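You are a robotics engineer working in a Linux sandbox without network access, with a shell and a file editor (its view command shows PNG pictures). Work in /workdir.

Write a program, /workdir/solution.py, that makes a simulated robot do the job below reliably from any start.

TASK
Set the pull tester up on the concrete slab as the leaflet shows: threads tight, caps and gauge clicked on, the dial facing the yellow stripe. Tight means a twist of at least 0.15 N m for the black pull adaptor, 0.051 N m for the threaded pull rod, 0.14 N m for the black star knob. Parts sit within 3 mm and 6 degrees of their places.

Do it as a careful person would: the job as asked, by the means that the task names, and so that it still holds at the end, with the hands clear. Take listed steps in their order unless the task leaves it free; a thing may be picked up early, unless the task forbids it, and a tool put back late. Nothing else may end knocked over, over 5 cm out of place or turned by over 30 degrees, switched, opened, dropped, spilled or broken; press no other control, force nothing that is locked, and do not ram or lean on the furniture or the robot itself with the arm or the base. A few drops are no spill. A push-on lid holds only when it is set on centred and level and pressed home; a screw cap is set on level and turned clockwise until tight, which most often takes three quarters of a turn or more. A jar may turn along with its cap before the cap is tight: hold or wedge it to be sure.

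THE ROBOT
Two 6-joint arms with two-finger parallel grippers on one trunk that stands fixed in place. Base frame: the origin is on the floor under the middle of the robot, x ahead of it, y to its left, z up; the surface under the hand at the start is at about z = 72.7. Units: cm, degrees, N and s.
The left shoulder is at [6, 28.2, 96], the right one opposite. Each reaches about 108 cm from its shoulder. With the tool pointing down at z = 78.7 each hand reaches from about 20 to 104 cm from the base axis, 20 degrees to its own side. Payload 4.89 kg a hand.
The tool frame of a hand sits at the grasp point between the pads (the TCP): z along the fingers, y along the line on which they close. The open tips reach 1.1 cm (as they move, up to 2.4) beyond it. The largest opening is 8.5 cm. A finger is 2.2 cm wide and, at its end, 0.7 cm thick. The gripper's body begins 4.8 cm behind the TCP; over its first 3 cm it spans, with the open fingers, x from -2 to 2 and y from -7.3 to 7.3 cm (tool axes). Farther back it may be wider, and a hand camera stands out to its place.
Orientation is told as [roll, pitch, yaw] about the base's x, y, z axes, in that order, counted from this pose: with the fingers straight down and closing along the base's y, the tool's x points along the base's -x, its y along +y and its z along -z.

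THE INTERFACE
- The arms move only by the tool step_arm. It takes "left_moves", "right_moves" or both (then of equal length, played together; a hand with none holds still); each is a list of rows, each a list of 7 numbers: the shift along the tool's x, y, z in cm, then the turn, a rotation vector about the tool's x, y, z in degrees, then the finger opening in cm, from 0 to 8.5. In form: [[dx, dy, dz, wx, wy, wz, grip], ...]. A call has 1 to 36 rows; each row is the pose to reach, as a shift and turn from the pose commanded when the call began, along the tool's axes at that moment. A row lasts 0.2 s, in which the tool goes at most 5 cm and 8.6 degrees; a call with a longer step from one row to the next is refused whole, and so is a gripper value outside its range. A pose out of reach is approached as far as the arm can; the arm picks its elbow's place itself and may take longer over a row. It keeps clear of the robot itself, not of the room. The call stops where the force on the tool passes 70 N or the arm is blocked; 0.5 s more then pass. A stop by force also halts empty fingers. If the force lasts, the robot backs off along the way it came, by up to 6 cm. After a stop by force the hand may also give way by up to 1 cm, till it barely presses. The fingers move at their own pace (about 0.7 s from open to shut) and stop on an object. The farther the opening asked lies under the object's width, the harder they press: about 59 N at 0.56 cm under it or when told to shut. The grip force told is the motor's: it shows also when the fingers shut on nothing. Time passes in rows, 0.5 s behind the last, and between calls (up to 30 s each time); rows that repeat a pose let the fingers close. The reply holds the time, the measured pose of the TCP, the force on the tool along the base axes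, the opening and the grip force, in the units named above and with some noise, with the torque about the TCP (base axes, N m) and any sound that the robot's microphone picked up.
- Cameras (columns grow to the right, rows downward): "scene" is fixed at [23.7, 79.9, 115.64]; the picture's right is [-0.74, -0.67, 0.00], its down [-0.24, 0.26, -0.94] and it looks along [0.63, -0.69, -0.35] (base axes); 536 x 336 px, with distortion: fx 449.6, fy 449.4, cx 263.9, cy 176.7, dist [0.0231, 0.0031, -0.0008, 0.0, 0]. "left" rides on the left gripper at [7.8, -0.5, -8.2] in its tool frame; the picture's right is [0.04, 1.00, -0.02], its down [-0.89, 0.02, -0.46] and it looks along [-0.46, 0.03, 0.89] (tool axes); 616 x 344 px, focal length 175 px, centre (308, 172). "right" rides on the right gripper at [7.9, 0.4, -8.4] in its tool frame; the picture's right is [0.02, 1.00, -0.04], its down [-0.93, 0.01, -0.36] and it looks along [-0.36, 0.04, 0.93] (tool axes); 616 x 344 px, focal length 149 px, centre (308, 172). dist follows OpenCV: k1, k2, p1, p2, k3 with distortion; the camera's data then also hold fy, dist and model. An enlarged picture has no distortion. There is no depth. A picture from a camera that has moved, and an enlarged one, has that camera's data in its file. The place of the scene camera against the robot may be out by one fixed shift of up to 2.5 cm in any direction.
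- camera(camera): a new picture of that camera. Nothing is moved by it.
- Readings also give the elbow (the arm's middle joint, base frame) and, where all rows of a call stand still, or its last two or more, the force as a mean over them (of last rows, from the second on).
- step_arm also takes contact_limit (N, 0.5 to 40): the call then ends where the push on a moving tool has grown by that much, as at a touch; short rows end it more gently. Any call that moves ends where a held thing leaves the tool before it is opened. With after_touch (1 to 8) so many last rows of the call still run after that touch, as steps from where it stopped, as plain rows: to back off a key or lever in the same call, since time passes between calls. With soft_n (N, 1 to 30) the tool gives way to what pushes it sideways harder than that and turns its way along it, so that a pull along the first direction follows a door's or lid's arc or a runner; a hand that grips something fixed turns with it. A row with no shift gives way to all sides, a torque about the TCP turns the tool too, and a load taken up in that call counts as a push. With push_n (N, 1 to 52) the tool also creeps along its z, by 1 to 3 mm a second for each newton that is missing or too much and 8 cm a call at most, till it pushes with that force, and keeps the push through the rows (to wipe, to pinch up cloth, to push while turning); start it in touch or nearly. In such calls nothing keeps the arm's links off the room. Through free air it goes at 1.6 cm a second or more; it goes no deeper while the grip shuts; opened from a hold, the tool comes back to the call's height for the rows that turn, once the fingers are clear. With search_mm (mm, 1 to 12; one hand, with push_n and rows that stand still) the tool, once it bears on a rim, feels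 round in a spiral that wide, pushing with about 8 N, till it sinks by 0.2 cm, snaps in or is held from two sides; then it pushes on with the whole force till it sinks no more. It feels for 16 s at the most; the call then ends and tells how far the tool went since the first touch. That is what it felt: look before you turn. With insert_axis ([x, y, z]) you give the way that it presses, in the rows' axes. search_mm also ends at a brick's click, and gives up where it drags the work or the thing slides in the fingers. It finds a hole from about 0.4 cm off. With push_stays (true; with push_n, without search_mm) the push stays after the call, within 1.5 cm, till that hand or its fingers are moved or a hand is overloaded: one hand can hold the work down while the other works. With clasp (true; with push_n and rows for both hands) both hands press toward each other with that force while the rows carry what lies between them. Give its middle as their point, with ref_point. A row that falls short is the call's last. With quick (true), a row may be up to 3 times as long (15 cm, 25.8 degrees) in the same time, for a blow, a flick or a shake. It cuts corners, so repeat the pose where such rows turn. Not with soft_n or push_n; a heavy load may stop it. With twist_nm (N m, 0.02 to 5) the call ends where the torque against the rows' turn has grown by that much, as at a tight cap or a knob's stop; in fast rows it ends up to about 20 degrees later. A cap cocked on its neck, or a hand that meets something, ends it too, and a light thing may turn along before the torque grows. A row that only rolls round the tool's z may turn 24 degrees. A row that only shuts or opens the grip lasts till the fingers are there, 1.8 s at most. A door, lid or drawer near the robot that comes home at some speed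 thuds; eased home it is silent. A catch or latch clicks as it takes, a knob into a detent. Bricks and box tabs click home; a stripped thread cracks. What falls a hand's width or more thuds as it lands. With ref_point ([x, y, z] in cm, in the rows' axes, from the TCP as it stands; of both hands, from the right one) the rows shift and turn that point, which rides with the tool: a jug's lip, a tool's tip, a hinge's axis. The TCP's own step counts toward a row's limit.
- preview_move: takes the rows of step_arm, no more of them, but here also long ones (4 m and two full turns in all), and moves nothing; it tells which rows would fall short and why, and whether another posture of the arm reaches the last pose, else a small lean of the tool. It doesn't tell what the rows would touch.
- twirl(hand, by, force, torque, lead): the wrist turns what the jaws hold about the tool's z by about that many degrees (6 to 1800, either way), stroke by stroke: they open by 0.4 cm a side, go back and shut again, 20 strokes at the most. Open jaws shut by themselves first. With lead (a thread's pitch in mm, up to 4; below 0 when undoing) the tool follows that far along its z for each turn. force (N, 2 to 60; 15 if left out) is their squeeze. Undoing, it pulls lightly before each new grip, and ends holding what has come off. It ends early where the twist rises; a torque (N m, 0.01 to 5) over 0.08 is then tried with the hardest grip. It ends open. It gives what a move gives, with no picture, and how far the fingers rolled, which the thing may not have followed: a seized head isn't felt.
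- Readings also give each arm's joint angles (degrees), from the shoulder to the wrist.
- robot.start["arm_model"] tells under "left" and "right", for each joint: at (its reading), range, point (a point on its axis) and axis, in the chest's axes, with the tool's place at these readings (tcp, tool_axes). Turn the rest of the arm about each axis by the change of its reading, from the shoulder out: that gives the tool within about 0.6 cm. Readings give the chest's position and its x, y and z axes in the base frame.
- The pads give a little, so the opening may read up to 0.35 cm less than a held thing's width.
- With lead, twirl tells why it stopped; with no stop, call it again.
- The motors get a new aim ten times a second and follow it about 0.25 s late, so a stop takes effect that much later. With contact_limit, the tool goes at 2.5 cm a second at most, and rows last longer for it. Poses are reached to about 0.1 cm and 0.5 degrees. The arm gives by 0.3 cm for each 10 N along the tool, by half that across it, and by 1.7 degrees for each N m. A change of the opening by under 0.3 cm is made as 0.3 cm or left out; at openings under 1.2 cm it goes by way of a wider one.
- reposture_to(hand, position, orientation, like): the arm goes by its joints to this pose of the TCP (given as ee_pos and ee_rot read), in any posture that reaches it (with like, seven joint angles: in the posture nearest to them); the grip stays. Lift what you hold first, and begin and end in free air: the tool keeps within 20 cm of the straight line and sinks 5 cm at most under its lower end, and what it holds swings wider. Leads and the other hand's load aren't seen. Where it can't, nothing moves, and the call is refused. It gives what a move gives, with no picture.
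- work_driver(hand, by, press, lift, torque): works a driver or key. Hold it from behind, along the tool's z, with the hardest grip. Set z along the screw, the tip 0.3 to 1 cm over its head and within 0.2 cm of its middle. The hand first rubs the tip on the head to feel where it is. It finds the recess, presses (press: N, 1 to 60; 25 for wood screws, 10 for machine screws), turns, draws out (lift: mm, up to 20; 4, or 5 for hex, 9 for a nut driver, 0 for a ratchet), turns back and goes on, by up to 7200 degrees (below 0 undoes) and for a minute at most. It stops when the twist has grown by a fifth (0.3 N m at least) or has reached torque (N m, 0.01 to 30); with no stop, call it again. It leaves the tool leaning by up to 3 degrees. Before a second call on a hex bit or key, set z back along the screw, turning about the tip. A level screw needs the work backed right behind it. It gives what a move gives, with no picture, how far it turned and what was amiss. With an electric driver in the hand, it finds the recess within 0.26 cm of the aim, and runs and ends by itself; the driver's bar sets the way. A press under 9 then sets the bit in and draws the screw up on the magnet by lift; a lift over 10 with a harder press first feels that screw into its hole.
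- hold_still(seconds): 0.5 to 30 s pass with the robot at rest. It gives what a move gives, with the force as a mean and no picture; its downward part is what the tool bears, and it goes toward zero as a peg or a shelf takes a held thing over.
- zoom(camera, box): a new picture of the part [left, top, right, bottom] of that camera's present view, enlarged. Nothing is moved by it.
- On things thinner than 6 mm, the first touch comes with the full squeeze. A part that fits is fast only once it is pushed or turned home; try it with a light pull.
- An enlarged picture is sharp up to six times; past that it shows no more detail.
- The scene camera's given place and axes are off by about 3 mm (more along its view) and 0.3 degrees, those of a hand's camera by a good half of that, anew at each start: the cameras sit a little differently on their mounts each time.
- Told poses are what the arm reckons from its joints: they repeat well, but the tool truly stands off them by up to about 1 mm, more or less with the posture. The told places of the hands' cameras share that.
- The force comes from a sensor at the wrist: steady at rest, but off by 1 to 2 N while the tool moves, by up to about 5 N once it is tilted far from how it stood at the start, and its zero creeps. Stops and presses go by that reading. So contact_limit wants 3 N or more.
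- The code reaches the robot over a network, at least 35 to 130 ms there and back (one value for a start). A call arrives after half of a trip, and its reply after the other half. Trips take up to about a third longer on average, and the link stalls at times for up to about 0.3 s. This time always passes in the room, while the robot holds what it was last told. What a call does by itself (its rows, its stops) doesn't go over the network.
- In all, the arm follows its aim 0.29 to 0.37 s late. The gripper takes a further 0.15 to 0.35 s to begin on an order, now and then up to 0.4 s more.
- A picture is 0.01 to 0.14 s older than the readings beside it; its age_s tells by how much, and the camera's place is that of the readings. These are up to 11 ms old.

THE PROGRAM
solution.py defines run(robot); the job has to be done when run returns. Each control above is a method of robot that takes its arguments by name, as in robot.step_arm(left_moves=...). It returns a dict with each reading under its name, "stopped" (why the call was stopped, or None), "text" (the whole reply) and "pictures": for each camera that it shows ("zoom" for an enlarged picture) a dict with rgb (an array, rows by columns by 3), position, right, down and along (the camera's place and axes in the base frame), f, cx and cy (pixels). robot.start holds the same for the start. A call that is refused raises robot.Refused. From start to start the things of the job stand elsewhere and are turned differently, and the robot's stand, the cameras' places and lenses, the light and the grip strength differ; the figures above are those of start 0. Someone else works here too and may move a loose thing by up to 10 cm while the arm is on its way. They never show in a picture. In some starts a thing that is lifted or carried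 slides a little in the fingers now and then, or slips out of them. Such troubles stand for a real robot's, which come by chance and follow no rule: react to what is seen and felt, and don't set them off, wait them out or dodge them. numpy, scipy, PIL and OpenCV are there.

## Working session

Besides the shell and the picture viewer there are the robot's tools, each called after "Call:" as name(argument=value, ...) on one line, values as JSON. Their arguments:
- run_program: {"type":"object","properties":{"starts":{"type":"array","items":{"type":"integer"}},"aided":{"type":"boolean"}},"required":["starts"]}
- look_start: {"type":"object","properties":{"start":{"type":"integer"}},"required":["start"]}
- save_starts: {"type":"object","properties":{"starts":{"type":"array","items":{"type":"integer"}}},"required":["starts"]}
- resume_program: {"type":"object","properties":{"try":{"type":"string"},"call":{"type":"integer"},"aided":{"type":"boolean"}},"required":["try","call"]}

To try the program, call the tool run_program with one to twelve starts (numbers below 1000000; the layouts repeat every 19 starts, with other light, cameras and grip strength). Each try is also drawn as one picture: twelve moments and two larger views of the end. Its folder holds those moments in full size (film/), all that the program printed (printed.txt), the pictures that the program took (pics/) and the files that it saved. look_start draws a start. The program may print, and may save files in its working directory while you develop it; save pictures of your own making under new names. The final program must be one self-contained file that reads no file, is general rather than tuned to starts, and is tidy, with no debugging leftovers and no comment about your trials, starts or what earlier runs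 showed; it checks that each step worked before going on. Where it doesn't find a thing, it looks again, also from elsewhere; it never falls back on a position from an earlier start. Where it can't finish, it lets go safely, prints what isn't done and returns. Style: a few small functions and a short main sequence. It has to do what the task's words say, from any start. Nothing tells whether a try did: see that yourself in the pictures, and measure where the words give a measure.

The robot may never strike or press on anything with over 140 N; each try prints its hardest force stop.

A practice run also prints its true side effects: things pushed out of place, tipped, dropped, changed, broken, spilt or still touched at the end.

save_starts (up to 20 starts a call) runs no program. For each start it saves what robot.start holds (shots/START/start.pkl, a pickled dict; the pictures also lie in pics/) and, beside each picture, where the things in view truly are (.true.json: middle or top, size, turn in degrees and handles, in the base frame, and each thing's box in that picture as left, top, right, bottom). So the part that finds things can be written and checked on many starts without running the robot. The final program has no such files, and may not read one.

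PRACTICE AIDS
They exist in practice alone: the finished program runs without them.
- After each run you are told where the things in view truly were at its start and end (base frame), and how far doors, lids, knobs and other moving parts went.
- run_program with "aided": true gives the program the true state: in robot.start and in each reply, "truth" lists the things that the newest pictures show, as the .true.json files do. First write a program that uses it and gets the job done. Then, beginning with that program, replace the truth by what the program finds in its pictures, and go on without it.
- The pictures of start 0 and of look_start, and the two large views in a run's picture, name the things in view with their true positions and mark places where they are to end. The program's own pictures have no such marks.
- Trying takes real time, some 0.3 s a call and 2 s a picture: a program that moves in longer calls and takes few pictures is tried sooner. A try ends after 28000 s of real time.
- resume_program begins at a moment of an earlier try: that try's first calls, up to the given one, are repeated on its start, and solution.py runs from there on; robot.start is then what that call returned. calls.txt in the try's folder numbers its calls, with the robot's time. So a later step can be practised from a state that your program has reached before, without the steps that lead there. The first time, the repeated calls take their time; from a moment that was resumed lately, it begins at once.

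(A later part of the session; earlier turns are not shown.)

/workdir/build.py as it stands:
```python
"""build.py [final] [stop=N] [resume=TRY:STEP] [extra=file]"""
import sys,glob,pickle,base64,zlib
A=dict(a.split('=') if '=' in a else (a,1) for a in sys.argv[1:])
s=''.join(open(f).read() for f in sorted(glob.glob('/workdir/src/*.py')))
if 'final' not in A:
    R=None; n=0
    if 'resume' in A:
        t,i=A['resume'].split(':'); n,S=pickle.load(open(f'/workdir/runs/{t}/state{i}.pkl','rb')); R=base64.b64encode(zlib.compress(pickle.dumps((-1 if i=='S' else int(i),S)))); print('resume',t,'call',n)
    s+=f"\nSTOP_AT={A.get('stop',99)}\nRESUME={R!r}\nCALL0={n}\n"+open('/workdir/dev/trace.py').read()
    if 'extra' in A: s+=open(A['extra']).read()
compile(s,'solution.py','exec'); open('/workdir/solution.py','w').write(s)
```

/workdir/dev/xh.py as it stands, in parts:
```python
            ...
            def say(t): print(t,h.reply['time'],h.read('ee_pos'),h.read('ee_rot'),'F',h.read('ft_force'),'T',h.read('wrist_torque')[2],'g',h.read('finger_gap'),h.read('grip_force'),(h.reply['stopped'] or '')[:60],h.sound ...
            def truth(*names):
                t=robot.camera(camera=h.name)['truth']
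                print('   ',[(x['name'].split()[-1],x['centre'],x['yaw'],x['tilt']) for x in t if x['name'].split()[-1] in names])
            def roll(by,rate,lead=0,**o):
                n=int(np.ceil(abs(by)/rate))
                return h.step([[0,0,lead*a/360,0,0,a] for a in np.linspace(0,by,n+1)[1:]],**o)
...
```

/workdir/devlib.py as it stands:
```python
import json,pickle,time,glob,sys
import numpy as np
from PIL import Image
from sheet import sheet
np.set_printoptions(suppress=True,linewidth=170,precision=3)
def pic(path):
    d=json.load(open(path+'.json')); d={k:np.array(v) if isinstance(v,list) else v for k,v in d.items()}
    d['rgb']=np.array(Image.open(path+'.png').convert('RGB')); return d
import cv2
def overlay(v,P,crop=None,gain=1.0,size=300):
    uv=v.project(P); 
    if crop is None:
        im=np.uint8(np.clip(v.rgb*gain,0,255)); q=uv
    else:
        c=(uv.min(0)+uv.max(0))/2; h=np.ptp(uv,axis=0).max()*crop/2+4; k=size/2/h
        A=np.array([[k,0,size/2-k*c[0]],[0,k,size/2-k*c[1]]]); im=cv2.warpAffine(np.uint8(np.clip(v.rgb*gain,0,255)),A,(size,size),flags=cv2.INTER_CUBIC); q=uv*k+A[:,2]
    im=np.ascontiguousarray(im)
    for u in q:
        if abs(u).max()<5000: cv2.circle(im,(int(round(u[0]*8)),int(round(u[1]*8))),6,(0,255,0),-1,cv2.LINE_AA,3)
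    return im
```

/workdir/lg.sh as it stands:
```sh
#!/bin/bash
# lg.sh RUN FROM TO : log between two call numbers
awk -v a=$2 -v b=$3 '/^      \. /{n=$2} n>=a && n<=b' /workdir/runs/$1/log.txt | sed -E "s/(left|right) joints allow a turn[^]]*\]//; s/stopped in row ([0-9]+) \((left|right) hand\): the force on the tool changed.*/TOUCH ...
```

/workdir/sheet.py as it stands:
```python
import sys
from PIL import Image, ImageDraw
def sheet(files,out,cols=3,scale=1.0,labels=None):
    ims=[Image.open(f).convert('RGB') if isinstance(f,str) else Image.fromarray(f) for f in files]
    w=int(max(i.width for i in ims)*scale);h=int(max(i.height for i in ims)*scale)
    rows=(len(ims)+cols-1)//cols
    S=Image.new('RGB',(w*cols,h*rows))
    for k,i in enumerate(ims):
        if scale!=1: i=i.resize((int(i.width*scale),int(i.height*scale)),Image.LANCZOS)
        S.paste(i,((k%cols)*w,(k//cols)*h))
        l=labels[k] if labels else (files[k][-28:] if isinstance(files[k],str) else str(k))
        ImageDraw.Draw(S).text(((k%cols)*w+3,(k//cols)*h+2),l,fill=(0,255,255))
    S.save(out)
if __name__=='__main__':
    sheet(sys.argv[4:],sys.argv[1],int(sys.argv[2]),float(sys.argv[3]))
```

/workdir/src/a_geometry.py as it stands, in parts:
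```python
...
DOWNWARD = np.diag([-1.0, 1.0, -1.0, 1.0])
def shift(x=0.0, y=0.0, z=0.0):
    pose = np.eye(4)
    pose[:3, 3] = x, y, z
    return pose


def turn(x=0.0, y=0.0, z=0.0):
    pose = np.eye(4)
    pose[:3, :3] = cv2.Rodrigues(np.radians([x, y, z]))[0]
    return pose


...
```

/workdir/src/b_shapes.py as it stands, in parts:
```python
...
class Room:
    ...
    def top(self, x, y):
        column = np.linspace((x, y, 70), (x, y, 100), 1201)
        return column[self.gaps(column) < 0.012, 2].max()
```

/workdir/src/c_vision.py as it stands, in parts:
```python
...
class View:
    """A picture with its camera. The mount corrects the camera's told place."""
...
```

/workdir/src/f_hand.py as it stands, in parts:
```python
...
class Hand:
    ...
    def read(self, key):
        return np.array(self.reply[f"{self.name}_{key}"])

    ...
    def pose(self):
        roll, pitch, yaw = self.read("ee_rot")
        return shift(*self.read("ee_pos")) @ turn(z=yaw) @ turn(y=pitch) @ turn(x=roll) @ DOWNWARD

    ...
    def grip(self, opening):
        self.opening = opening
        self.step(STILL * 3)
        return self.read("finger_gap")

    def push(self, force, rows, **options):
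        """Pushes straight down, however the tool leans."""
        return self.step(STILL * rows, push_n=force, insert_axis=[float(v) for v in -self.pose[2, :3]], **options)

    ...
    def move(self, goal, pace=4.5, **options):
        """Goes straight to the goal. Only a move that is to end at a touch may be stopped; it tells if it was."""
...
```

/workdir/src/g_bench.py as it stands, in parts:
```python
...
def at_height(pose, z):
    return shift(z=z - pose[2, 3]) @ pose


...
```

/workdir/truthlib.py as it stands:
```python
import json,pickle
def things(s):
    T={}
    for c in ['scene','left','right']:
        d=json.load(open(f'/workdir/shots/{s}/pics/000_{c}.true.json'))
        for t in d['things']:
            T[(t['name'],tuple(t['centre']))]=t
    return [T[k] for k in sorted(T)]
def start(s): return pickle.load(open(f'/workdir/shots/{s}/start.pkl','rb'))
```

Call:
run_program(starts=[1,3,6,7,16,17], aided=true)

```text
start 1: the program ran to its end; ended at 209 s after 141 calls; force stops 0; side effects: none; picture: runs/017_start1/film.png
truly, at the start (base frame, cm): tester foot plate middle [40.7, 12.5, 73.2], turned -99.0 degrees; red tester bridge middle [52.5, 25.9, 73.7], turned -101.0 degrees; blue load cell middle [61.8, 11.7, 74.0], turned -161.0 degrees; tester leg middle [59.9, -27.7, 78.7], turned 24.0 degrees; bearing washer middle [52.6, -30.0, 74.5], turned -76.0 degrees; tester leg middle [61.2, -32.8, 78.7], turned -52.0 degrees; bearing washer middle [54.1, -36.0, 74.5], turned 94.0 degrees; brass ball cage middle [55.7, -42.0, 74.6], turned -60.0 degrees; black pull adaptor middle [79.3, -12.2, 74.2], turned 80.0 degrees; threaded pull rod middle [62.5, -37.9, 80.0], turned -76.0 degrees; black star knob middle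 [38.7, -46.0, 74.2], turned 154.0 degrees; load gauge middle [46.7, -34.7, 74.6], turned 97.0 degrees; black leg cap middle [42.3, -7.6, 73.5], turned 17.0 degrees; black leg cap middle [75.8, -27.7, 73.5], turned 135.0 degrees; concrete test slab middle [57.7, -8.4, 76.3], turned -61.0 degrees; tester parts board middle [54.1, -38.0, 73.9], turned -76.0 degrees
truly, at the end (base frame, cm): tester foot plate middle [57.7, -8.4, 78.9], turned -62.0 degrees; red tester bridge middle [52.5, 25.9, 73.7], turned -101.0 degrees; blue load cell middle [61.8, 11.7, 74.0], turned -161.0 degrees; tester leg middle [59.9, -27.7, 78.7], turned 24.0 degrees; bearing washer middle [52.6, -30.0, 74.5], turned -76.0 degrees; tester leg middle [61.2, -32.8, 78.7], turned -52.0 degrees; bearing washer middle [54.1, -36.0, 74.5], turned 94.0 degrees; brass ball cage middle [55.7, -42.0, 74.6], turned -60.0 degrees; black pull adaptor middle [79.3, -12.2, 74.2], turned 80.0 degrees; threaded pull rod middle [62.5, -37.9, 80.0], turned -76.0 degrees; black star knob middle [38.7, -46.0, 74.2], turned 154.0 degrees; load gauge middle [46.7, -34.7, 74.6], turned 97.0 degrees; black leg cap middle [42.3, -7.6, 73.5], turned 17.0 degrees; black leg cap middle [75.8, -27.7, 73.5], turned 135.0 degrees; concrete test slab middle [57.7, -8.4, 76.3], turned -61.0 degrees; pull tester leaflet middle [78.1, 13.2, 85.1], turned -88.0 degrees

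start 3: the program ran to its end; ended at 211 s after 138 calls; force stops 0; side effects: none; picture: runs/017_start3/film.png
truly, at the start (base frame, cm): tester foot plate middle [45.8, 26.5, 73.1], turned -93.0 degrees; red tester bridge middle [61.8, 41.0, 73.5], turned 144.0 degrees; blue load cell middle [64.0, 30.7, 73.9], turned -127.0 degrees; tester leg middle [67.3, -18.9, 78.4], turned -106.0 degrees; bearing washer middle [60.0, -17.2, 74.4], turned 69.0 degrees; tester leg middle [65.9, -23.8, 78.4], turned -106.0 degrees; bearing washer middle [56.6, -28.9, 74.4], turned -106.0 degrees; brass ball cage middle [58.3, -23.1, 74.4], turned 64.0 degrees; black pull adaptor middle [77.0, 0.7, 74.0], turned 160.0 degrees; threaded pull rod middle [64.5, -28.8, 79.7], turned -129.0 degrees; black star knob middle [45.3, -22.3, 74.0], turned -47.0 degrees; load gauge middle [79.1, -16.0, 73.6], turned -46.0 degrees; black leg cap middle [48.9, 0.5, 73.3], turned 85.0 degrees; black leg cap middle [40.7, -2.2, 73.3], turned 15.0 degrees; concrete test slab middle [59.4, 8.1, 76.1], turned -55.0 degrees; tester parts board middle [57.3, -24.7, 73.8], turned -106.0 degrees
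truly, at the end (base frame, cm): tester foot plate middle [59.4, 8.2, 78.7], turned -55.0 degrees; red tester bridge middle [61.8, 41.0, 73.5], turned 144.0 degrees; blue load cell middle [64.0, 30.7, 73.9], turned -127.0 degrees; tester leg middle [67.3, -18.9, 78.4], turned -106.0 degrees; bearing washer middle [60.0, -17.2, 74.4], turned 69.0 degrees; tester leg middle [65.9, -23.8, 78.4], turned -106.0 degrees; bearing washer middle [56.6, -28.9, 74.4], turned -106.0 degrees; brass ball cage middle [58.3, -23.1, 74.4], turned 64.0 degrees; black pull adaptor middle [77.0, 0.7, 74.0], turned 160.0 degrees; threaded pull rod middle [64.5, -28.8, 79.7], turned -129.0 degrees; black star knob middle [45.3, -22.3, 74.0], turned -47.0 degrees; load gauge middle [79.1, -16.0, 73.6], turned -46.0 degrees; black leg cap middle [48.9, 0.5, 73.3], turned 85.0 degrees; black leg cap middle [40.7, -2.2, 73.3], turned 15.0 degrees; concrete test slab middle [59.4, 8.1, 76.1], turned -55.0 degrees; tester parts board middle [57.3, -24.7, 73.8], turned -106.0 degrees

start 6: the program ran to its end; ended at 226 s after 140 calls; force stops 0; side effects: none; picture: runs/017_start6/film.png
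truly, at the start (base frame, cm): tester foot plate middle [48.4, 27.9, 74.3], turned 62.0 degrees; red tester bridge middle [61.3, 33.8, 74.8], turned -77.0 degrees; blue load cell middle [77.3, 23.4, 75.2], turned -89.0 degrees; tester leg middle [75.6, -25.8, 80.4], turned 5.0 degrees; bearing washer middle [65.8, -15.5, 75.8], turned 107.0 degrees; tester leg middle [74.9, -19.9, 80.4], turned 92.0 degrees; bearing washer middle [66.6, -22.5, 75.8], turned -100.0 degrees; brass ball cage middle [67.4, -29.4, 75.8], turned 101.0 degrees; black pull adaptor middle [51.9, -38.6, 75.4], turned 19.0 degrees; threaded pull rod middle [74.3, -14.1, 81.9], turned 100.0 degrees; black star knob middle [57.5, -23.5, 76.4], turned -135.0 degrees; load gauge middle [63.1, -42.8, 74.9], turned -101.0 degrees; black leg cap middle [53.3, -1.6, 74.6], turned -164.0 degrees; black leg cap middle [46.9, -11.3, 74.6], turned -129.0 degrees; concrete test slab middle [66.1, 4.5, 77.7], turned -84.0 degrees; tester parts board middle [66.3, -24.7, 75.1], turned -84.0 degrees
truly, at the end (base frame, cm): tester foot plate middle [66.2, 4.5, 80.7], turned -84.0 degrees; red tester bridge middle [61.3, 33.8, 74.8], turned -77.0 degrees; blue load cell middle [77.3, 23.4, 75.2], turned -89.0 degrees; tester leg middle [75.6, -25.8, 80.4], turned 5.0 degrees; bearing washer middle [65.8, -15.5, 75.8], turned 107.0 degrees; tester leg middle [74.9, -19.9, 80.4], turned 92.0 degrees; bearing washer middle [66.6, -22.5, 75.8], turned -100.0 degrees; brass ball cage middle [67.4, -29.4, 75.8], turned 101.0 degrees; black pull adaptor middle [51.9, -38.6, 75.4], turned 19.0 degrees; threaded pull rod middle [74.3, -14.1, 81.9], turned 100.0 degrees; black star knob middle [57.5, -23.5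, 76.4], turned -135.0 degrees; load gauge middle [63.1, -42.8, 74.9], turned -101.0 degrees; black leg cap middle [53.3, -1.6, 74.6], turned -164.0 degrees; black leg cap middle [46.9, -11.3, 74.6], turned -129.0 degrees; concrete test slab middle [66.1, 4.5, 77.7], turned -84.0 degrees; pull tester leaflet middle [93.1, 25.8, 86.6], turned -85.0 degrees

start 7: the program ran to its end; ended at 193 s after 130 calls; force stops 0; side effects: none; picture: runs/017_start7/film.png
truly, at the start (base frame, cm): tester foot plate middle [43.0, 30.6, 73.1], turned -120.0 degrees; red tester bridge middle [56.0, 37.4, 73.5], turned -107.0 degrees; blue load cell middle [69.9, 30.9, 73.9], turned -114.0 degrees; tester leg middle [69.4, -14.3, 78.8], turned 126.0 degrees; bearing washer middle [61.1, -21.1, 74.4], turned 106.0 degrees; tester leg middle [69.1, -25.4, 78.8], turned 116.0 degrees; bearing washer middle [60.9, -27.7, 74.4], turned 106.0 degrees; brass ball cage middle [61.3, -14.6, 74.5], turned 96.0 degrees; black pull adaptor middle [46.5, 14.2, 74.1], turned 68.0 degrees; threaded pull rod middle [69.2, -19.8, 80.2], turned 48.0 degrees; black star knob middle [57.6, -39.2, 74.1], turned -50.0 degrees; load gauge middle [44.0, -28.1, 73.6], turned -110.0 degrees; black leg cap middle [42.3, -9.6, 73.3], turned 150.0 degrees; black leg cap middle [43.6, -14.9, 73.3], turned 72.0 degrees; tester parts board middle [60.6, -23.1, 73.8], turned -92.0 degrees; concrete test slab middle [63.4, 7.2, 76.3], turned -75.0 degrees
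truly, at the end (base frame, cm): tester foot plate middle [63.4, 7.2, 79.1], turned 105.0 degrees; red tester bridge middle [56.0, 37.4, 73.5], turned -107.0 degrees; blue load cell middle [69.9, 30.9, 73.9], turned -114.0 degrees; tester leg middle [69.4, -14.3, 78.8], turned 126.0 degrees; bearing washer middle [61.1, -21.1, 74.4], turned 106.0 degrees; tester leg middle [69.1, -25.4, 78.8], turned 116.0 degrees; bearing washer middle [60.9, -27.7, 74.4], turned 106.0 degrees; brass ball cage middle [61.3, -14.6, 74.5], turned 96.0 degrees; black pull adaptor middle [46.5, 14.2, 74.1], turned 68.0 degrees; threaded pull rod middle [69.2, -19.8, 80.2], turned 48.0 degrees; black star knob middle [57.6, -39.2, 74.1], turned -50.0 degrees; load gauge middle [44.0, -28.1, 73.6], turned -110.0 degrees; black leg cap middle [42.3, -9.6, 73.3], turned 150.0 degrees; black leg cap middle [43.6, -14.9, 73.3], turned 72.0 degrees; concrete test slab middle [63.4, 7.2, 76.3], turned -75.0 degrees; pull tester leaflet middle [89.9, 35.3, 85.9], turned -93.0 degrees

start 16: the program ran to its end; ended at 463 s after 261 calls; force stops 0; side effects: none; picture: runs/017_start16/film.png
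truly, at the start (base frame, cm): tester foot plate middle [49.2, 28.7, 74.5], turned -81.0 degrees; red tester bridge middle [70.4, 37.6, 75.0], turned 77.0 degrees; blue load cell middle [45.2, 45.1, 75.3], turned 171.0 degrees; tester leg middle [72.8, -20.2, 80.1], turned -88.0 degrees; bearing washer middle [64.9, -20.9, 75.9], turned 80.0 degrees; tester leg middle [72.9, -25.6, 80.1], turned -87.0 degrees; bearing washer middle [65.3, -33.7, 75.9], turned 97.0 degrees; brass ball cage middle [65.1, -27.3, 75.9], turned -88.0 degrees; black pull adaptor middle [54.2, -9.1, 75.5], turned 21.0 degrees; threaded pull rod middle [73.1, -31.0, 81.5], turned -88.0 degrees; black star knob middle [48.3, -36.2, 75.5], turned -19.0 degrees; load gauge middle [84.9, -16.4, 75.0], turned -127.0 degrees; black leg cap middle [47.3, -8.4, 74.8], turned -71.0 degrees; black leg cap middle [50.0, -16.0, 74.8], turned 179.0 degrees; concrete test slab middle [66.0, 10.1, 77.7], turned -65.0 degrees; tester parts board middle [64.7, -29.3, 75.3], turned -88.0 degrees
truly, at the end (base frame, cm): tester foot plate middle [65.5, 9.9, 80.4], turned -66.0 degrees; red tester bridge middle [70.4, 37.6, 75.0], turned 77.0 degrees; blue load cell middle [45.2, 45.1, 75.3], turned 171.0 degrees; tester leg middle [72.8, -20.2, 80.1], turned -88.0 degrees; bearing washer middle [64.9, -20.9, 75.9], turned 80.0 degrees; tester leg middle [72.9, -25.6, 80.1], turned -87.0 degrees; bearing washer middle [65.3, -33.7, 75.9], turned 97.0 degrees; brass ball cage middle [65.1, -27.3, 75.9], turned -88.0 degrees; black pull adaptor middle [65.5, 9.9, 81.4], turned -152.0 degrees; threaded pull rod middle [65.5, 10.2, 89.2], turned -54.0 degrees; black star knob middle [48.3, -36.2, 75.5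], turned -19.0 degrees; load gauge middle [84.9, -16.4, 75.0], turned -127.0 degrees; black leg cap middle [47.3, -8.4, 74.8], turned -71.0 degrees; black leg cap middle [50.0, -16.0, 74.8], turned 179.0 degrees; concrete test slab middle [65.5, 9.9, 77.7], turned -66.0 degrees; pull tester leaflet middle [93.1, 31.6, 87.3], turned -100.0 degrees

start 17: the program ran to its end; ended at 285 s after 174 calls; force stops 0; side effects: none; picture: runs/017_start17/film.png
truly, at the start (base frame, cm): tester foot plate middle [36.8, 22.7, 72.8], turned 85.0 degrees; red tester bridge middle [52.7, 31.3, 73.3], turned -108.0 degrees; blue load cell middle [63.5, 38.3, 73.6], turned 56.0 degrees; tester leg middle [62.6, -15.3, 78.1], turned 51.0 degrees; bearing washer middle [56.0, -9.6, 74.1], turned -81.0 degrees; tester leg middle [61.8, -20.3, 78.1], turned 39.0 degrees; bearing washer middle [55.0, -15.5, 74.1], turned -79.0 degrees; brass ball cage middle [54.1, -21.5, 74.1], turned 72.0 degrees; black pull adaptor middle [45.0, 16.4, 73.8], turned -18.0 degrees; threaded pull rod middle [63.4, -10.2, 79.4], turned -175.0 degrees; black star knob middle [47.3, -40.9, 73.8], turned 51.0 degrees; load gauge middle [59.1, -35.8, 73.3], turned 87.0 degrees; black leg cap middle [37.8, -11.2, 73.1], turned -95.0 degrees; black leg cap middle [41.7, 6.9, 73.1], turned 63.0 degrees; concrete test slab middle [62.4, 11.3, 75.8], turned -132.0 degrees; pull tester leaflet middle [88.8, 23.1, 85.9], turned -85.0 degrees
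truly, at the end (base frame, cm): tester foot plate middle [62.4, 11.3, 78.4], turned -133.0 degrees; red tester bridge middle [52.7, 31.3, 73.3], turned -108.0 degrees; blue load cell middle [63.5, 38.3, 73.6], turned 56.0 degrees; tester leg middle [62.6, -15.3, 78.1], turned 51.0 degrees; bearing washer middle [56.0, -9.6, 74.1], turned -81.0 degrees; tester leg middle [61.8, -20.3, 78.1], turned 39.0 degrees; bearing washer middle [55.0, -15.5, 74.1], turned -79.0 degrees; brass ball cage middle [54.1, -21.5, 74.1], turned 72.0 degrees; black pull adaptor middle [45.0, 16.4, 73.8], turned -18.0 degrees; threaded pull rod middle [63.4, -10.2, 79.4], turned -175.0 degrees; black star knob middle [47.3, -40.9, 73.8], turned 51.0 degrees; load gauge middle [59.1, -35.8, 73.3], turned 87.0 degrees; black leg cap middle [37.8, -11.2, 73.1], turned -95.0 degrees; black leg cap middle [41.7, 6.9, 73.1], turned 63.0 degrees; concrete test slab middle [62.4, 11.3, 75.8], turned -132.0 degrees; pull tester leaflet middle [88.8, 23.1, 85.9], turned -85.0 degrees
```

```bash
cd /workdir && cat > sm.sh <<'EOF'
#!/bin/bash
# sm.sh RUN [FROMPART] [width]: log without the calls
awk -v p="== ${2:-0} " 'index($0,p)==1{f=1} f' /workdir/runs/$1/log.txt | grep -v '^      \. \|^    [ a-z~]\|^  File\|^Traceback' | sed -E 's/ t=[0-9]+ cpu=[0-9.]+//; s/ +/ /g; s/\[ /[/g; s/ \]/]/g; s/ true tilt/ tt/' | cut -c1-${3:-170}
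EOF
chmod +x sm.sh; ./sm.sh 017_start1; for s in 3 6 7 17; do ./sm.sh 017_start$s | grep "!!\|sight\|END" | head -4; done;  ./sm.sh 017_start16 | head -32
```

```text
== 0 foot plate call 116 t=173.7
 plan_seating [116] foot plate left grasp [0. 0. 2.17] pick [40.76 12.55 74.85] yaw -98.8 tilt 0.0 put [57.67 -8.38 80.56] yaw -61.5 tilt 0.0
 inspect [121] foot plate q [0.82 0.82 0.81] [40.73 12.53 72.67] yaw 81.2 tilt 0.0 err [0.03 0.03 0.05] tt 0
 sight_slab !! the slab isn't where it was [129] fits [0.81 0.85 0.2]
The foot plate: the slab isn't where it was.
 search [141] foot plate q 0.36 None TRUE [([57.7, -8.4, 78.9], 0), ([57.7, -8.4, 82.6], 0)]
 persist !! the foot plate isn't in place [141] fits [0.22 0.22 0.22]
 _run(robot)
<run_path>.Trouble: the foot plate isn't in place
END EXC Trouble("the foot plate isn't in place")
 sight_slab !! the slab isn't where it was [125] fits [0.73 0.8 0.15]
 persist !! the foot plate isn't in place [138] fits [0.21 0.21 0.21]
END EXC Trouble("the foot plate isn't in place")
 sight_slab !! the slab isn't where it was [129] fits [0.71 0.74 0.18]
 persist !! the foot plate isn't in place [140] fits [0.17 0.17 0.17]
END EXC Trouble("the foot plate isn't in place")
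 sight_slab !! the slab isn't where it was [120] fits [0.63 0.82 0.23]
 persist !! the foot plate isn't in place [130] fits [0.21 0.21 0.21]
END EXC Trouble("the foot plate isn't in place")
 inspect !! it isn't where it was [140] fits [0.13 0.14 0.13]
 sight_slab !! the slab isn't where it was [162] fits [0.55 0.69 0.2]
 persist !! the foot plate isn't in place [174] fits [0.23 0.23 0.23]
END EXC Trouble("the foot plate isn't in place")
== 0 foot plate call 111 t=137.1
 plan_seating [111] foot plate left grasp [0. 0. 2.15] pick [49.13 28.89 76.12] yaw -80.8 tilt 0.0 put [65.97 10.11 82.] yaw -65.3 tilt 0.0
 inspect [116] foot plate q [0.81 0.82 0.81] [49.15 28.77 73.97] yaw 99.1 tilt 0.0 err [-0.05 0.07 0.06] tt 0
 sight_slab !! the slab isn't where it was [124] fits [0.81 0.83 0.25]
The foot plate: the slab isn't where it was.
 search [134] foot plate q 0.69 [65.91 10.2 79.85] yaw 114.7 tilt 0.0 err [-0.09 0.1 0.04] tt 0
 sight_slab [135] left q 0.57 moved [-0. 0.06] 0.01 err [(([-0.03, 0.07]), (-0.3))]
 confirm [136] foot plate q 0.68 off [-0.04 -0. -0.04] yaw -0.1 tilt 0.0 err [-0.05 0.1 -0.] tt 0 ['', '']
== 1 adaptor call 136 t=197.9
 plan_seating [136] adaptor left grasp [0. -0. 3.67] pick [54.29 -9.23 77.64] yaw -12.4 tilt 0.0 put [65.97 10.17 83.52] yaw -20.3 tilt 0.0
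 inspect [139] adaptor q [0.74 0.77 0.42] [54.14 -9.11 73.97] yaw -129.5 tilt 0.0 err [-0.06 -0.01 0.04] tt 0
 sight_slab [147] left q 0.49 moved [-0.02 -0.11] 0.03 err [(([-0.05, -0.04]), (-0.3))]
 slide_in_hand [148] adaptor q [0.49 0.73 0.69] [0. 0. 0.] [0. 0. 0.] err [0.01 -0.1 -0.09] tt 0
 lower [150] True off [-0.03 0.02 0.82]
 tighten [211] True [0.05 -0.02 0.8]
 sight_slab [214] left q 0.53 moved [-0.04 0.03] -0.01 err [(([0.01, -0.01]), (-0.3))]
 confirm [215] adaptor q 0.72 off [-0.01 0. -0.04] yaw 2.5 tilt 0.0 err [0.01 -0. -0.02] tt 0 ['', '']
== 2 pull rod call 215 t=379.3
 plan_seating [215] pull rod right grasp [0. -0. 11.11] pick [73.11 -31.08 86.64] yaw -4.4 tilt 0.0 put [65.91 10.09 93.01] yaw 24.7 tilt 0.0
 inspect [220] pull rod q [0.47 0.48 0.29] [73.06 -31.02 75.53] yaw 115.8 tilt 0.0 err [-0.04 -0.02 0.01] tt 0
 sight_slab [229] right q 0.54 moved [0.07 0.] -0.13 err [(([0.08, -0.01]), (-0.5))]
 slide_in_hand [230] pull rod q [0.54 0.51 0.46] [0. 0. 0.] [0. 0. 0.] err [-0.03 -0.03 0.] tt 0
 lower [233] False off [0.02 -0.01 1.3]
 sight_slab [235] right q 0.53 moved [0.02 -0.09] -0.05 err [(([0. , -0.1]), (-0.5))]
 slide_in_hand [236] pull rod q [0.53 0.51 0.43] [0. 0. 0.] [0. 0. 0.] err [0.01 0.04 -0.03] tt 0
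 lower [239] False off [0.05 0.11 1.31]
 sight_slab [241] right q 0.52 moved [0.11 0.11] 0.03 err [(([0.02, -0.09]), (-0.5))]
 slide_in_hand [242] pull rod q [0.52 0.53 0.48] [0. 0. 0.] [0. 0. 0.] err [0.03 -0.04 -0.05] tt 0
 lower [245] False off [-0.67 -0.19 1.3]
The pull rod: it doesn't go onto its seat.
 search [261] pull rod q 0.36 None TRUE [([65.5, 10.2, 89.2], 0)]
 persist !! the pull rod isn't in place [261] fits [0.1 0.1 0.09]
```

```bash
cd /workdir && ./lg.sh 017_start16 196 213 150; ./lg.sh 017_start16 220 245 180 | grep -v "^  "; grep -v '^      \. ' runs/017_start17/log.txt | grep -B3 -A3 "inspect !!" | cut -c1-200; python3 sheet.py v1.jpg 3 0.7 runs/017_start1/pics/129_zoom.png runs/017_start3/pics/125_zoom.png runs/017_start16/pics/135_zoom.png runs/017_start16/pics/229_zoom.png runs/017_start16/pics/230_zoom.png runs/017_start17/pics/140_zoom.png
```

```text
196 358.7 l  [65.92,10.09,83.68] [-0.2,0.1,69.4] F [0.3,-0.6,0.0] g 1.89 18.3 
197 362.5 l {'twist_nm': 0.12} [65.92,10.1,83.65] [-0.1,0.0,6.7] F [0.0,-0.4,0.8] g 1.89 18.0  stopped in row 14 (left hand): the torque grew by the a
198 364.1 l  [65.92,10.1,83.65] [-0.1,0.0,6.7] F [0.2,-0.5,0.7] g 2.52 0.1 
199 365.8 l  [65.92,10.1,83.65] [-0.1,0.0,6.7] F [0.0,-0.6,0.6] g 1.89 65.0 
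200 366.7 l  [65.92,10.1,83.65] [-0.1,0.0,5.9] F [0.2,-0.8,0.5] g 1.89 64.5 
201 367.6 l  [65.92,10.1,83.65] [-0.1,0.0,5.1] F [-0.1,-0.5,0.5] g 1.89 65.2 
202 368.4 l  [65.92,10.1,83.65] [-0.1,0.0,4.3] F [0.1,-0.7,0.4] g 1.89 64.8 
203 369.3 l  [65.92,10.1,83.65] [-0.1,0.0,3.5] F [0.0,-0.3,0.7] g 1.89 65.0 
204 370.2 l  [65.92,10.1,83.65] [-0.1,0.0,2.5] F [0.3,-0.6,0.0] g 1.89 64.2 
205 371.1 l  [65.92,10.1,83.65] [-0.1,0.0,1.7] F [0.3,-0.4,0.8] g 1.89 65.0 
206 372.0 l  [65.92,10.1,83.65] [-0.1,0.0,0.6] F [0.1,-0.8,0.3] g 1.89 65.0 
207 372.8 l  [65.92,10.1,83.65] [-0.1,0.0,-0.1] F [-0.1,-0.7,0.1] g 1.89 64.9 
208 373.7 l  [65.92,10.1,83.65] [-0.1,0.0,-1.2] F [0.3,-0.5,0.4] g 1.89 64.1 
209 374.6 l  [65.92,10.1,83.65] [-0.1,0.0,-2.0] F [0.3,-0.4,0.3] g 1.89 64.5 
210 375.5 l  [65.92,10.1,83.65] [-0.1,0.0,-2.5] F [0.4,-0.5,0.7] g 1.89 64.1 
211 376.3 l  [65.92,10.1,83.65] [-0.1,0.0,-2.6] F [-0.3,-0.7,0.4] g 1.89 64.1 
  tighten [211 t=376 cpu=0.0] True [ 0.05 -0.02  0.8 ]
212 378.0 l  [65.92,10.1,83.65] [-0.1,0.0,-4.1] F [0.2,-0.4,0.2] g 3.46 0.0 
213 379.3 l  [65.91,10.14,86.51] [-0.1,0.0,-4.1] F [0.1,-0.7,0.1] g 3.46 0.1 
  sight_slab [214 t=379 cpu=0.1] left q 0.53 moved [-0.04  0.03] -0.01 err [(([ 0.01,-0.01]),(-0.3))]
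  confirm [215 t=379 cpu=0.2] adaptor q 0.72 off [-0.01  0.   -0.04] yaw 2.5 tilt 0.0 err [ 0.01 -0.   -0.02] true tilt 0 ['','']
== 2 pull rod call 215 t=379.3
  plan_seating [215 t=379 cpu=0.1] pull rod right grasp [ 0.   -0.   11.11] pick [ 73.11 -31.08  86.64] yaw -4.4 tilt 0.0 put [65.91 10.09 93.01] yaw 
221 390.0 r  [73.07,-30.97,90.94] [0.0,-0.1,-4.3] F [-0.2,-0.8,0.6] g 2.8 0.1 
222 393.1 r {'contact_limit': 6} [73.06,-31.0,86.64] [0.0,-0.1,-4.3] F [-0.4,-0.6,1.0] g 2.8 0.0 
223 395.0 r  [73.06,-31.0,86.64] [0.0,-0.1,-4.3] F [-0.2,-0.7,0.5] g 1.15 64.2 
225 397.3 r  [73.05,-31.0,90.95] [0.0,-0.1,-4.3] F [-0.6,-0.8,-1.0] g 1.15 65.4 
226 398.6 r  [73.04,-31.02,98.39] [0.0,-0.1,-4.3] F [-0.9,-0.8,-1.1] g 1.15 64.3 
227 401.5 r  [65.92,10.08,98.48] [0.1,0.0,24.7] F [-0.6,-1.2,-0.7] g 1.15 64.8 
228 402.6 r  [65.93,10.07,96.46] [0.0,0.0,24.7] F [-0.5,-0.5,-0.2] g 1.15 64.7 
231 404.2 r  [65.97,10.09,94.7] [0.0,0.1,24.7] F [-0.5,-0.7,-0.7] g 1.15 64.6 
232 405.6 r {'contact_limit': 3.5} [65.94,10.12,94.31] [0.0,0.0,24.7] F [-0.8,-0.4,0.8] g 1.15 65.0  TOUCH
233 412.0 r {'push_n': 8,'search_mm': 4} [65.99,10.08,94.31] [-0.1,0.0,24.7] F [-2.6,-3.8,1.4] g 1.15 64.8  the right tool went since the first touch: [0.04,-0.03,0.0] stopped in r
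234 413.3 r  [66.05,10.21,95.73] [0.2,-0.3,24.7] F [0.1,-0.5,-0.6] g 1.15 64.4 
237 414.9 r  [65.97,10.1,94.7] [0.2,-0.3,24.7] F [-0.3,-0.6,-0.4] g 1.15 65.3 
238 416.2 r {'contact_limit': 3.5} [65.98,10.04,94.32] [0.2,-0.4,24.7] F [-1.2,-1.8,0.6] g 1.15 64.2  TOUCH
239 421.1 r {'push_n': 8,'search_mm': 4} [66.05,10.11,94.32] [0.2,-0.6,24.7] F [0.3,0.6,0.4] g 1.15 63.9  the right tool went since the first touch: [0.04,0.06,0.0] stopped in row 
240 422.4 r  [66.04,10.12,95.71] [0.2,-0.7,24.8] F [-0.7,-0.7,-1.2] g 1.15 64.6 
243 424.1 r  [66.04,10.05,94.69] [0.3,-0.1,24.8] F [-0.8,-0.3,-0.5] g 1.15 64.2 
244 425.4 r {'contact_limit': 3.5} [66.03,10.14,94.33] [0.1,-0.1,24.8] F [-0.2,0.2,0.6] g 1.15 64.4  TOUCH
245 442.7 r {'push_n': 8,'search_mm': 4} [65.44,9.92,94.31] [-0.1,0.0,24.6] F [-6.2,-9.3,7.9] g 1.15 65.4  the right tool went since the first touch: [-0.58,-0.17,0.0]
The foot plate: it slipped out of the fingers.
  search [137 t=219 cpu=4.8] foot plate q 0.52 [36.54 22.57 72.2 ] yaw 91.2 tilt 0.0 err [-0.06 -0.13 -0.04] true tilt 0
  plan_seating [137 t=219 cpu=0.0] foot plate left grasp [-0.    0.    2.38] pick [36.54 22.57 74.58] yaw -88.8 tilt 0.0 put [62.33 11.35 80.15] yaw 47.6 tilt 0.0
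  inspect !! it isn't where it was [140] fits [0.13 0.14 0.13]
The foot plate: it isn't where it was.
  search [151 t=245 cpu=5.3] foot plate q 0.50 [38.73 17.42 72.2 ] yaw 91.0 tilt 0.0 err [-0.07 -0.08 -0.04] true tilt 0
  plan_seating [151 t=245 cpu=0.1] foot plate left grasp [0.   0.   2.38] pick [38.73 17.42 74.58] yaw -89.0 tilt 0.0 put [62.33 11.35 80.15] yaw 47.6 tilt 0.0Traceback (most recent call last):
  File "/workdir/sheet.py", line 15, in <module>
    sheet(sys.argv[4:],sys.argv[1],int(sys.argv[2]),float(sys.argv[3]))
    ~~~~~^^^^^^^^^^^^^^^^^^^^^^^^^^^^^^^^^^^^^^^^^^^^^^^^^^^^^^^^^^^^^^
  File "/workdir/sheet.py", line 4, in sheet
    ims=[Image.open(f).convert('RGB') if isinstance(f,str) else Image.fromarray(f) for f in files]
         ~~~~~~~~~~^^^
    fp = builtins.open(filename, "rb")
FileNotFoundError: [Errno 2] No such file or directory: 'runs/017_start1/pics/129_zoom.png'
```

View /workdir/v1.jpg

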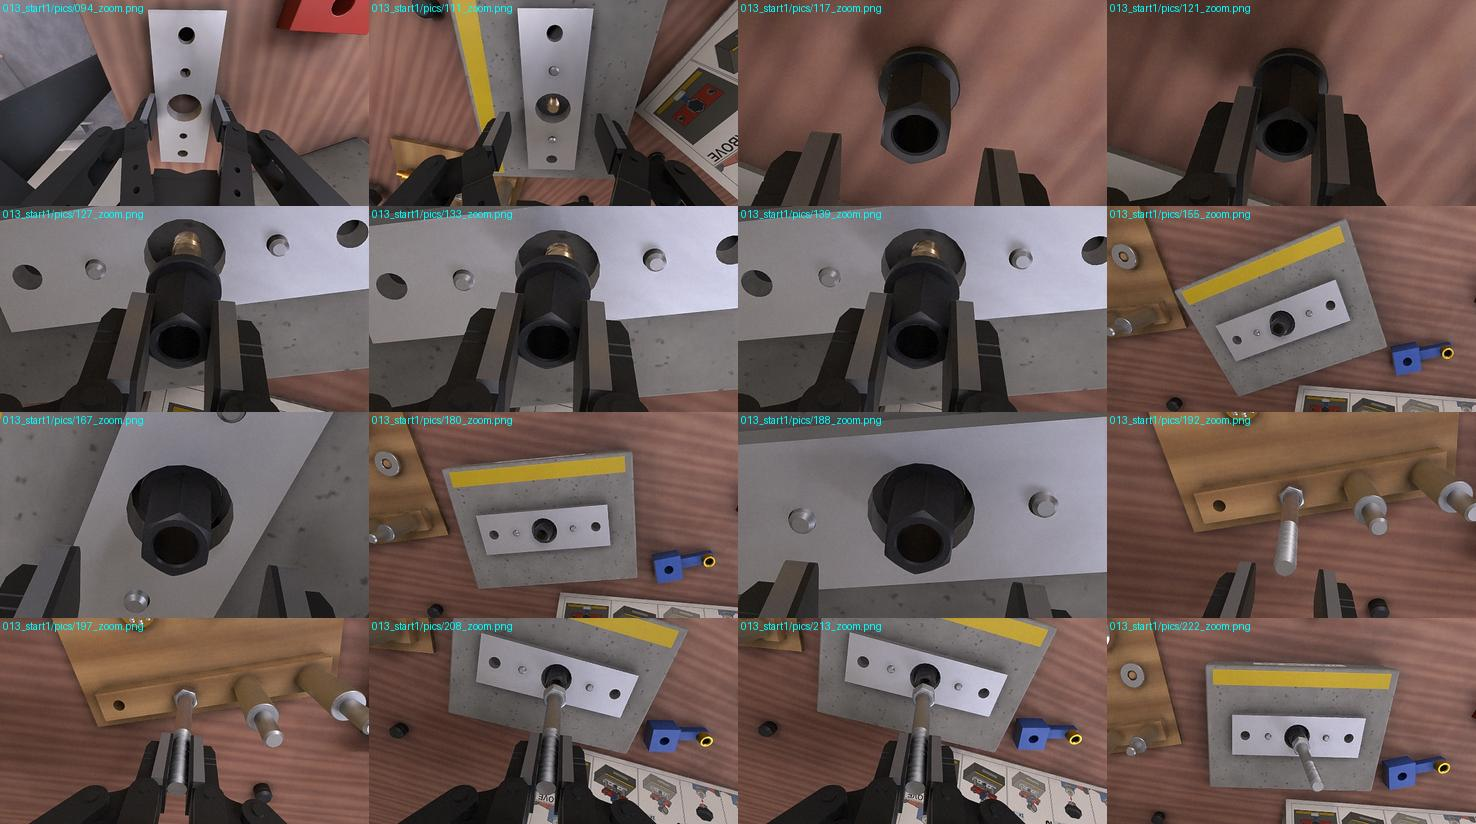

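```bash
cd /workdir && python3 - <<'EOF'
from truthlib import *
import numpy as np
for s in list(range(19))+[35]:
    T=things(s); D={t['name'].split()[-1]:t for t in T}
    k=D['slab']['size'][0]/24; z0=D['slab']['foot_top_z'][0]
    print(s,round(k,3),z0,*[f"{n} {(np.array(D[n]['foot_top_z'])-z0).round(1)}{(np.array(D[n]['size'])/k).round(2)}" for n in('rod','adaptor','leg') if n in D])
EOF
grep "^      \. 233\|^      \. 239" runs/017_start16/log.txt | cut -c 200-600; grep measure_slab runs/017_start16/log.txt; ls runs/017_start16/pics/*zoom.png | tail -16 | xargs -n1 basename | tr '\n' ' '; tail -3 runs/017_start16/calls.txt
```

```text
0 1.025 72.7 rod [ 1.6 14.1][ 1.85  2.15 12.2 ] adaptor [0.  3.3][2.73 2.73 3.22] leg [ 1.6 11.3][2.24 2.24 9.37]
1 0.954 72.6 rod [ 1.6 13.2][ 1.89  2.2  12.16] adaptor [0.1 3.1][2.72 2.72 3.25] leg [ 1.6 10.5][2.2  2.2  9.43]
2 1.075 73.0 rod [ 1.7 14.8][ 1.86  2.23 12.19] adaptor [0.  3.4][2.7  2.7  3.16] leg [ 1.7 11.8][2.23 2.23 9.4 ]
3 0.938 72.5 rod [ 1.5 12.9][ 1.92  2.24 12.16] adaptor [0. 3.][2.67 2.67 3.2 ] leg [ 1.5 10.3][2.24 2.24 9.39]
4 1.05 73.4 rod [ 1.7 14.4][ 1.9   2.19 12.1 ] adaptor [0.  3.3][2.67 2.67 3.24] leg [ 1.7 11.5][2.19 2.19 9.43]
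5 0.929 73.1 rod [ 1.5 12.8][ 1.94  2.15 12.16] adaptor [0. 3.][2.69 2.69 3.23] leg [ 1.5 10.3][2.15 2.15 9.36]
6 1.071 73.7 rod [ 1.7 14.7][ 1.87  2.15 12.14] adaptor [0.  3.4][2.71 2.71 3.18] leg [ 1.7 11.8][2.24 2.24 9.43]
7 1.008 72.5 rod [ 1.6 13.9][ 1.88  2.18 12.2 ] adaptor [0.  3.2][2.68 2.68 3.17] leg [ 1.6 11.1][2.18 2.18 9.42]
8 0.971 73.0 rod [ 1.6 13.4][ 1.85  2.16 12.15] adaptor [0.  3.1][2.68 2.68 3.19] leg [ 1.6 10.7][2.16 2.16 9.37]
9 1.079 72.6 rod [ 1.7 14.9][ 1.95  2.22 12.14] adaptor [0.  3.5][2.69 2.69 3.24] leg [ 1.7 11.9][2.22 2.22 9.45]
10 1.033 73.7 rod [ 1.6 14.2][ 1.94  2.23 12.19] adaptor [0.  3.3][2.71 2.71 3.19] leg [ 1.6 11.3][2.23 2.23 9.39]
11 0.942 72.6 rod [ 1.6 13. ][ 1.91  2.23 12.11] adaptor [0.  3.1][2.65 2.65 3.19] leg [ 1.6 10.4][2.23 2.23 9.35]
12 1.062 72.3 rod [ 1.7 14.6][ 1.88  2.16 12.14] adaptor [0.  3.4][2.73 2.73 3.2 ] leg [ 1.7 11.7][2.16 2.16 9.41]
13 1.067 73.6 rod [ 1.7 14.7][ 1.88  2.16 12.19] adaptor [0.  3.5][2.72 2.72 3.19] leg [ 1.7 11.8][2.16 2.16 9.38]
14 1.046 73.7 rod [ 1.7 14.4][ 1.91  2.2  12.14] adaptor [0.  3.3][2.68 2.68 3.16] leg [ 1.7 11.5][2.2  2.2  9.37]
15 1.037 73.1 rod [ 1.7 14.3][ 1.93  2.22 12.14] adaptor [0.  3.4][2.7  2.7  3.18] leg [ 1.7 11.4][2.22 2.22 9.35]
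16 0.983 74.0 rod [ 1.5 13.5][ 1.93  2.24 12.2 ] adaptor [-0.1  3.1][2.75 2.75 3.15] leg [ 1.5 10.8][2.24 2.24 9.46]
17 0.929 72.3 rod [ 1.5 12.8][ 1.94  2.15 12.16] adaptor [0. 3.][2.69 2.69 3.23] leg [ 1.5 10.2][2.15 2.15 9.36]
18 0.925 74.0 rod [ 1.5 12.7][ 1.95  2.16 12.22] adaptor [0. 3.][2.7  2.7  3.24] leg [ 1.5 10.2][2.16 2.16 9.41]
35 0.983 74.0 rod [ 1.5 13.5][ 1.93  2.24 12.2 ] adaptor [-0.1  3.1][2.75 2.75 3.15] leg [ 1.5 10.8][2.24 2.24 9.46]
ol went since the first touch: [0.04, -0.03, 0.0] stopped in row 3 (right hand): it sank and bears again, or is held from two sides; the commanded pos
 went since the first touch: [0.04, 0.06, 0.0] stopped in row 3 (right hand): it sank and bears again, or is held from two sides; the commanded pos
  measure_slab [53 t=66 cpu=0.9] right [65.99 10.11 79.88] yaw -65.5 tilt 0.0 size 0.9780 mount [ 0.16  0.15 -0.35] [-0.01 -0.28  0.07] true [([66.0, 10.1, 77.7], -65.0, 0.9833, 79.9)]
  measure_slab [70 t=97 cpu=0.8] left [65.97 10.11 79.85] yaw -65.3 tilt 0.0 size 0.9819 mount [ 0.27  0.11 -0.17] [0.07 0.22 0.21] true [([66.0, 10.1, 77.7], -65.0, 0.9833, 79.9)]
174_zoom.png 175_zoom.png 252_zoom.png 253_zoom.png 258_zoom.png 262_zoom.png 268_zoom.png 269_zoom.png 274_zoom.png 275_zoom.png 281_zoom.png 282_zoom.png 293_zoom.png 296_zoom.png 299_zoom.png 302_zoom.png 259 461.5 s step_arm
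260 462.6 s step_arm
261 462.6 s zoom
```

```bash
cd /workdir && python3 - <<'EOF'
from devlib import *
import importlib.util
exec(''.join(open(f).read() for f in sorted(glob.glob('src/*.py'))))
ims=[]
for n in (293,296,299,302):
    v=View(pic(f'runs/017_start16/pics/{n}_zoom'))
    P=np.array([[65.5,9.9,80],[65.5,9.9,95.2],[67,9.9,83],[64,9.9,83]])
    ims.append(overlay(v,P,crop=1.2,gain=1.6,size=380))
sheet(ims,'v1.jpg',4)
EOF
ls runs/017_start16/pics | grep -i true | tail -2; ls runs/017_start16/film
```

```text
00_0s.png
01_24s.png
02_50s.png
03_68s.png
04_92s.png
05_115s.png
06_168s.png
07_209s.png
08_260s.png
09_305s.png
10_378s.png
11_463s.png
```

View /workdir/v1.jpg

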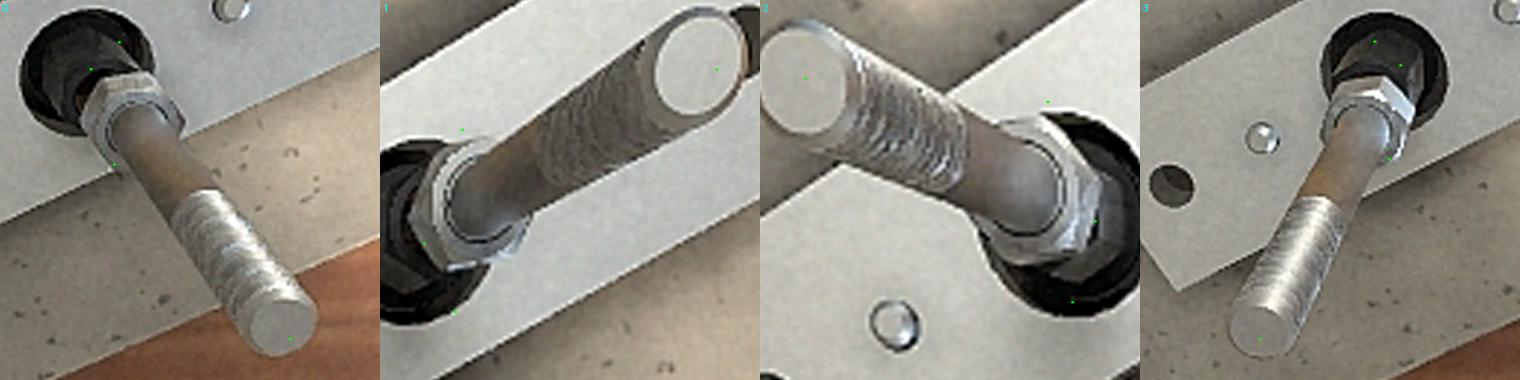

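```bash
cd /workdir && cat dev/xh.py - > dev/x3.py <<'EOF'
@experiment
def run(h,say,truth,roll):
    h.opening=0; s=.98; top=shift(65.93,10.1,94.75)@turn(z=24.7)@DOWNWARD
    truth('rod','adaptor','slab')
    for dx,dy,yaw in((.7,0,0),(0,-.7,0),(-.4,0,0),(0,.4,0),(-.2,0,0),(0,-.2,0),(0,.2,0),(.2,0,0),(0,0,0),(0,0,90),(0,0,-90),(0,0,-170),(0,0,0)):
        P=shift(dx,dy)@top@turn(z=-yaw); h.move(P); h.move(shift(z=-1.2)@P,pace=.15,contact_limit=3.5); say(f'{dx},{dy},{yaw}'); 
        if dx==dy==0: truth('rod','adaptor')
        h.move(shift(z=.6)@h.pose,pace=.3)
    h.move(shift(z=-1.2)@P,pace=.15,contact_limit=3.5)
    h.push(10,6); say('push'); truth('rod','adaptor')
    w=1.17*s
    for k in range(18):
        if k: h.grip(w-0.15); 
        st=roll(120 if k==0 else 180,5,0.185*s,twist_nm=0.055); say('roll'); z=h.pose[2,3]
        if k%3==0: truth('rod')
        if st: break
        h.grip(w+0.9); roll(-180,20); h.move(at_height(h.pose,z))
    h.grip(0); say('hard'); truth('rod','slab')
    for k in range(26):
        roll(1,1); print(h.read('wrist_torque')[2],end=' ')
        if abs(h.read('wrist_torque')[2])>0.15: break
    h.grip(w+0.9); say('open'); truth('rod','slab')
EOF
python3 build.py extra=dev/x3.py
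```

```text
(no output)
```

Call:
resume_program(try="017_start16", call=231, aided=true)

```text
start 16: the program ran to its end; ended at 706 s after 142 calls; force stops 0; side effects: the hand isn't clear of pt rod; picture: runs/018_start16/film.png
truly, at the start (base frame, cm): tester foot plate middle [49.2, 28.7, 74.5], turned -81.0 degrees; red tester bridge middle [70.4, 37.6, 75.0], turned 77.0 degrees; blue load cell middle [45.2, 45.1, 75.3], turned 171.0 degrees; tester leg middle [72.8, -20.2, 80.1], turned -88.0 degrees; bearing washer middle [64.9, -20.9, 75.9], turned 80.0 degrees; tester leg middle [72.9, -25.6, 80.1], turned -87.0 degrees; bearing washer middle [65.3, -33.7, 75.9], turned 97.0 degrees; brass ball cage middle [65.1, -27.3, 75.9], turned -88.0 degrees; black pull adaptor middle [54.2, -9.1, 75.5], turned 21.0 degrees; threaded pull rod middle [73.1, -31.0, 81.5], turned -88.0 degrees; black star knob middle [48.3, -36.2, 75.5], turned -19.0 degrees; load gauge middle [84.9, -16.4, 75.0], turned -127.0 degrees; black leg cap middle [47.3, -8.4, 74.8], turned -71.0 degrees; black leg cap middle [50.0, -16.0, 74.8], turned 179.0 degrees; concrete test slab middle [66.0, 10.1, 77.7], turned -65.0 degrees; tester parts board middle [64.7, -29.3, 75.3], turned -88.0 degrees
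truly, at the end (base frame, cm): tester foot plate middle [65.9, 10.1, 80.4], turned -65.0 degrees; red tester bridge middle [70.4, 37.6, 75.0], turned 77.0 degrees; blue load cell middle [45.2, 45.1, 75.3], turned 171.0 degrees; tester leg middle [72.8, -20.2, 80.1], turned -88.0 degrees; bearing washer middle [64.9, -20.9, 75.9], turned 80.0 degrees; tester leg middle [72.9, -25.6, 80.1], turned -87.0 degrees; bearing washer middle [65.3, -33.7, 75.9], turned 97.0 degrees; brass ball cage middle [65.1, -27.3, 75.9], turned -88.0 degrees; black pull adaptor middle [66.0, 10.1, 81.4], turned -152.0 degrees; threaded pull rod middle [66.0, 10.1, 87.9], turned -146.0 degrees; black star knob middle [48.3, -36.2, 75.5], turned -19.0 degrees; load gauge middle [84.9, -16.4, 75.0], turned -127.0 degrees; black leg cap middle [47.3, -8.4, 74.8], turned -71.0 degrees; black leg cap middle [50.0, -16.0, 74.8], turned 179.0 degrees; concrete test slab middle [66.0, 10.1, 77.7], turned -65.0 degrees; pull tester leaflet middle [93.1, 31.6, 87.3], turned -100.0 degrees
```

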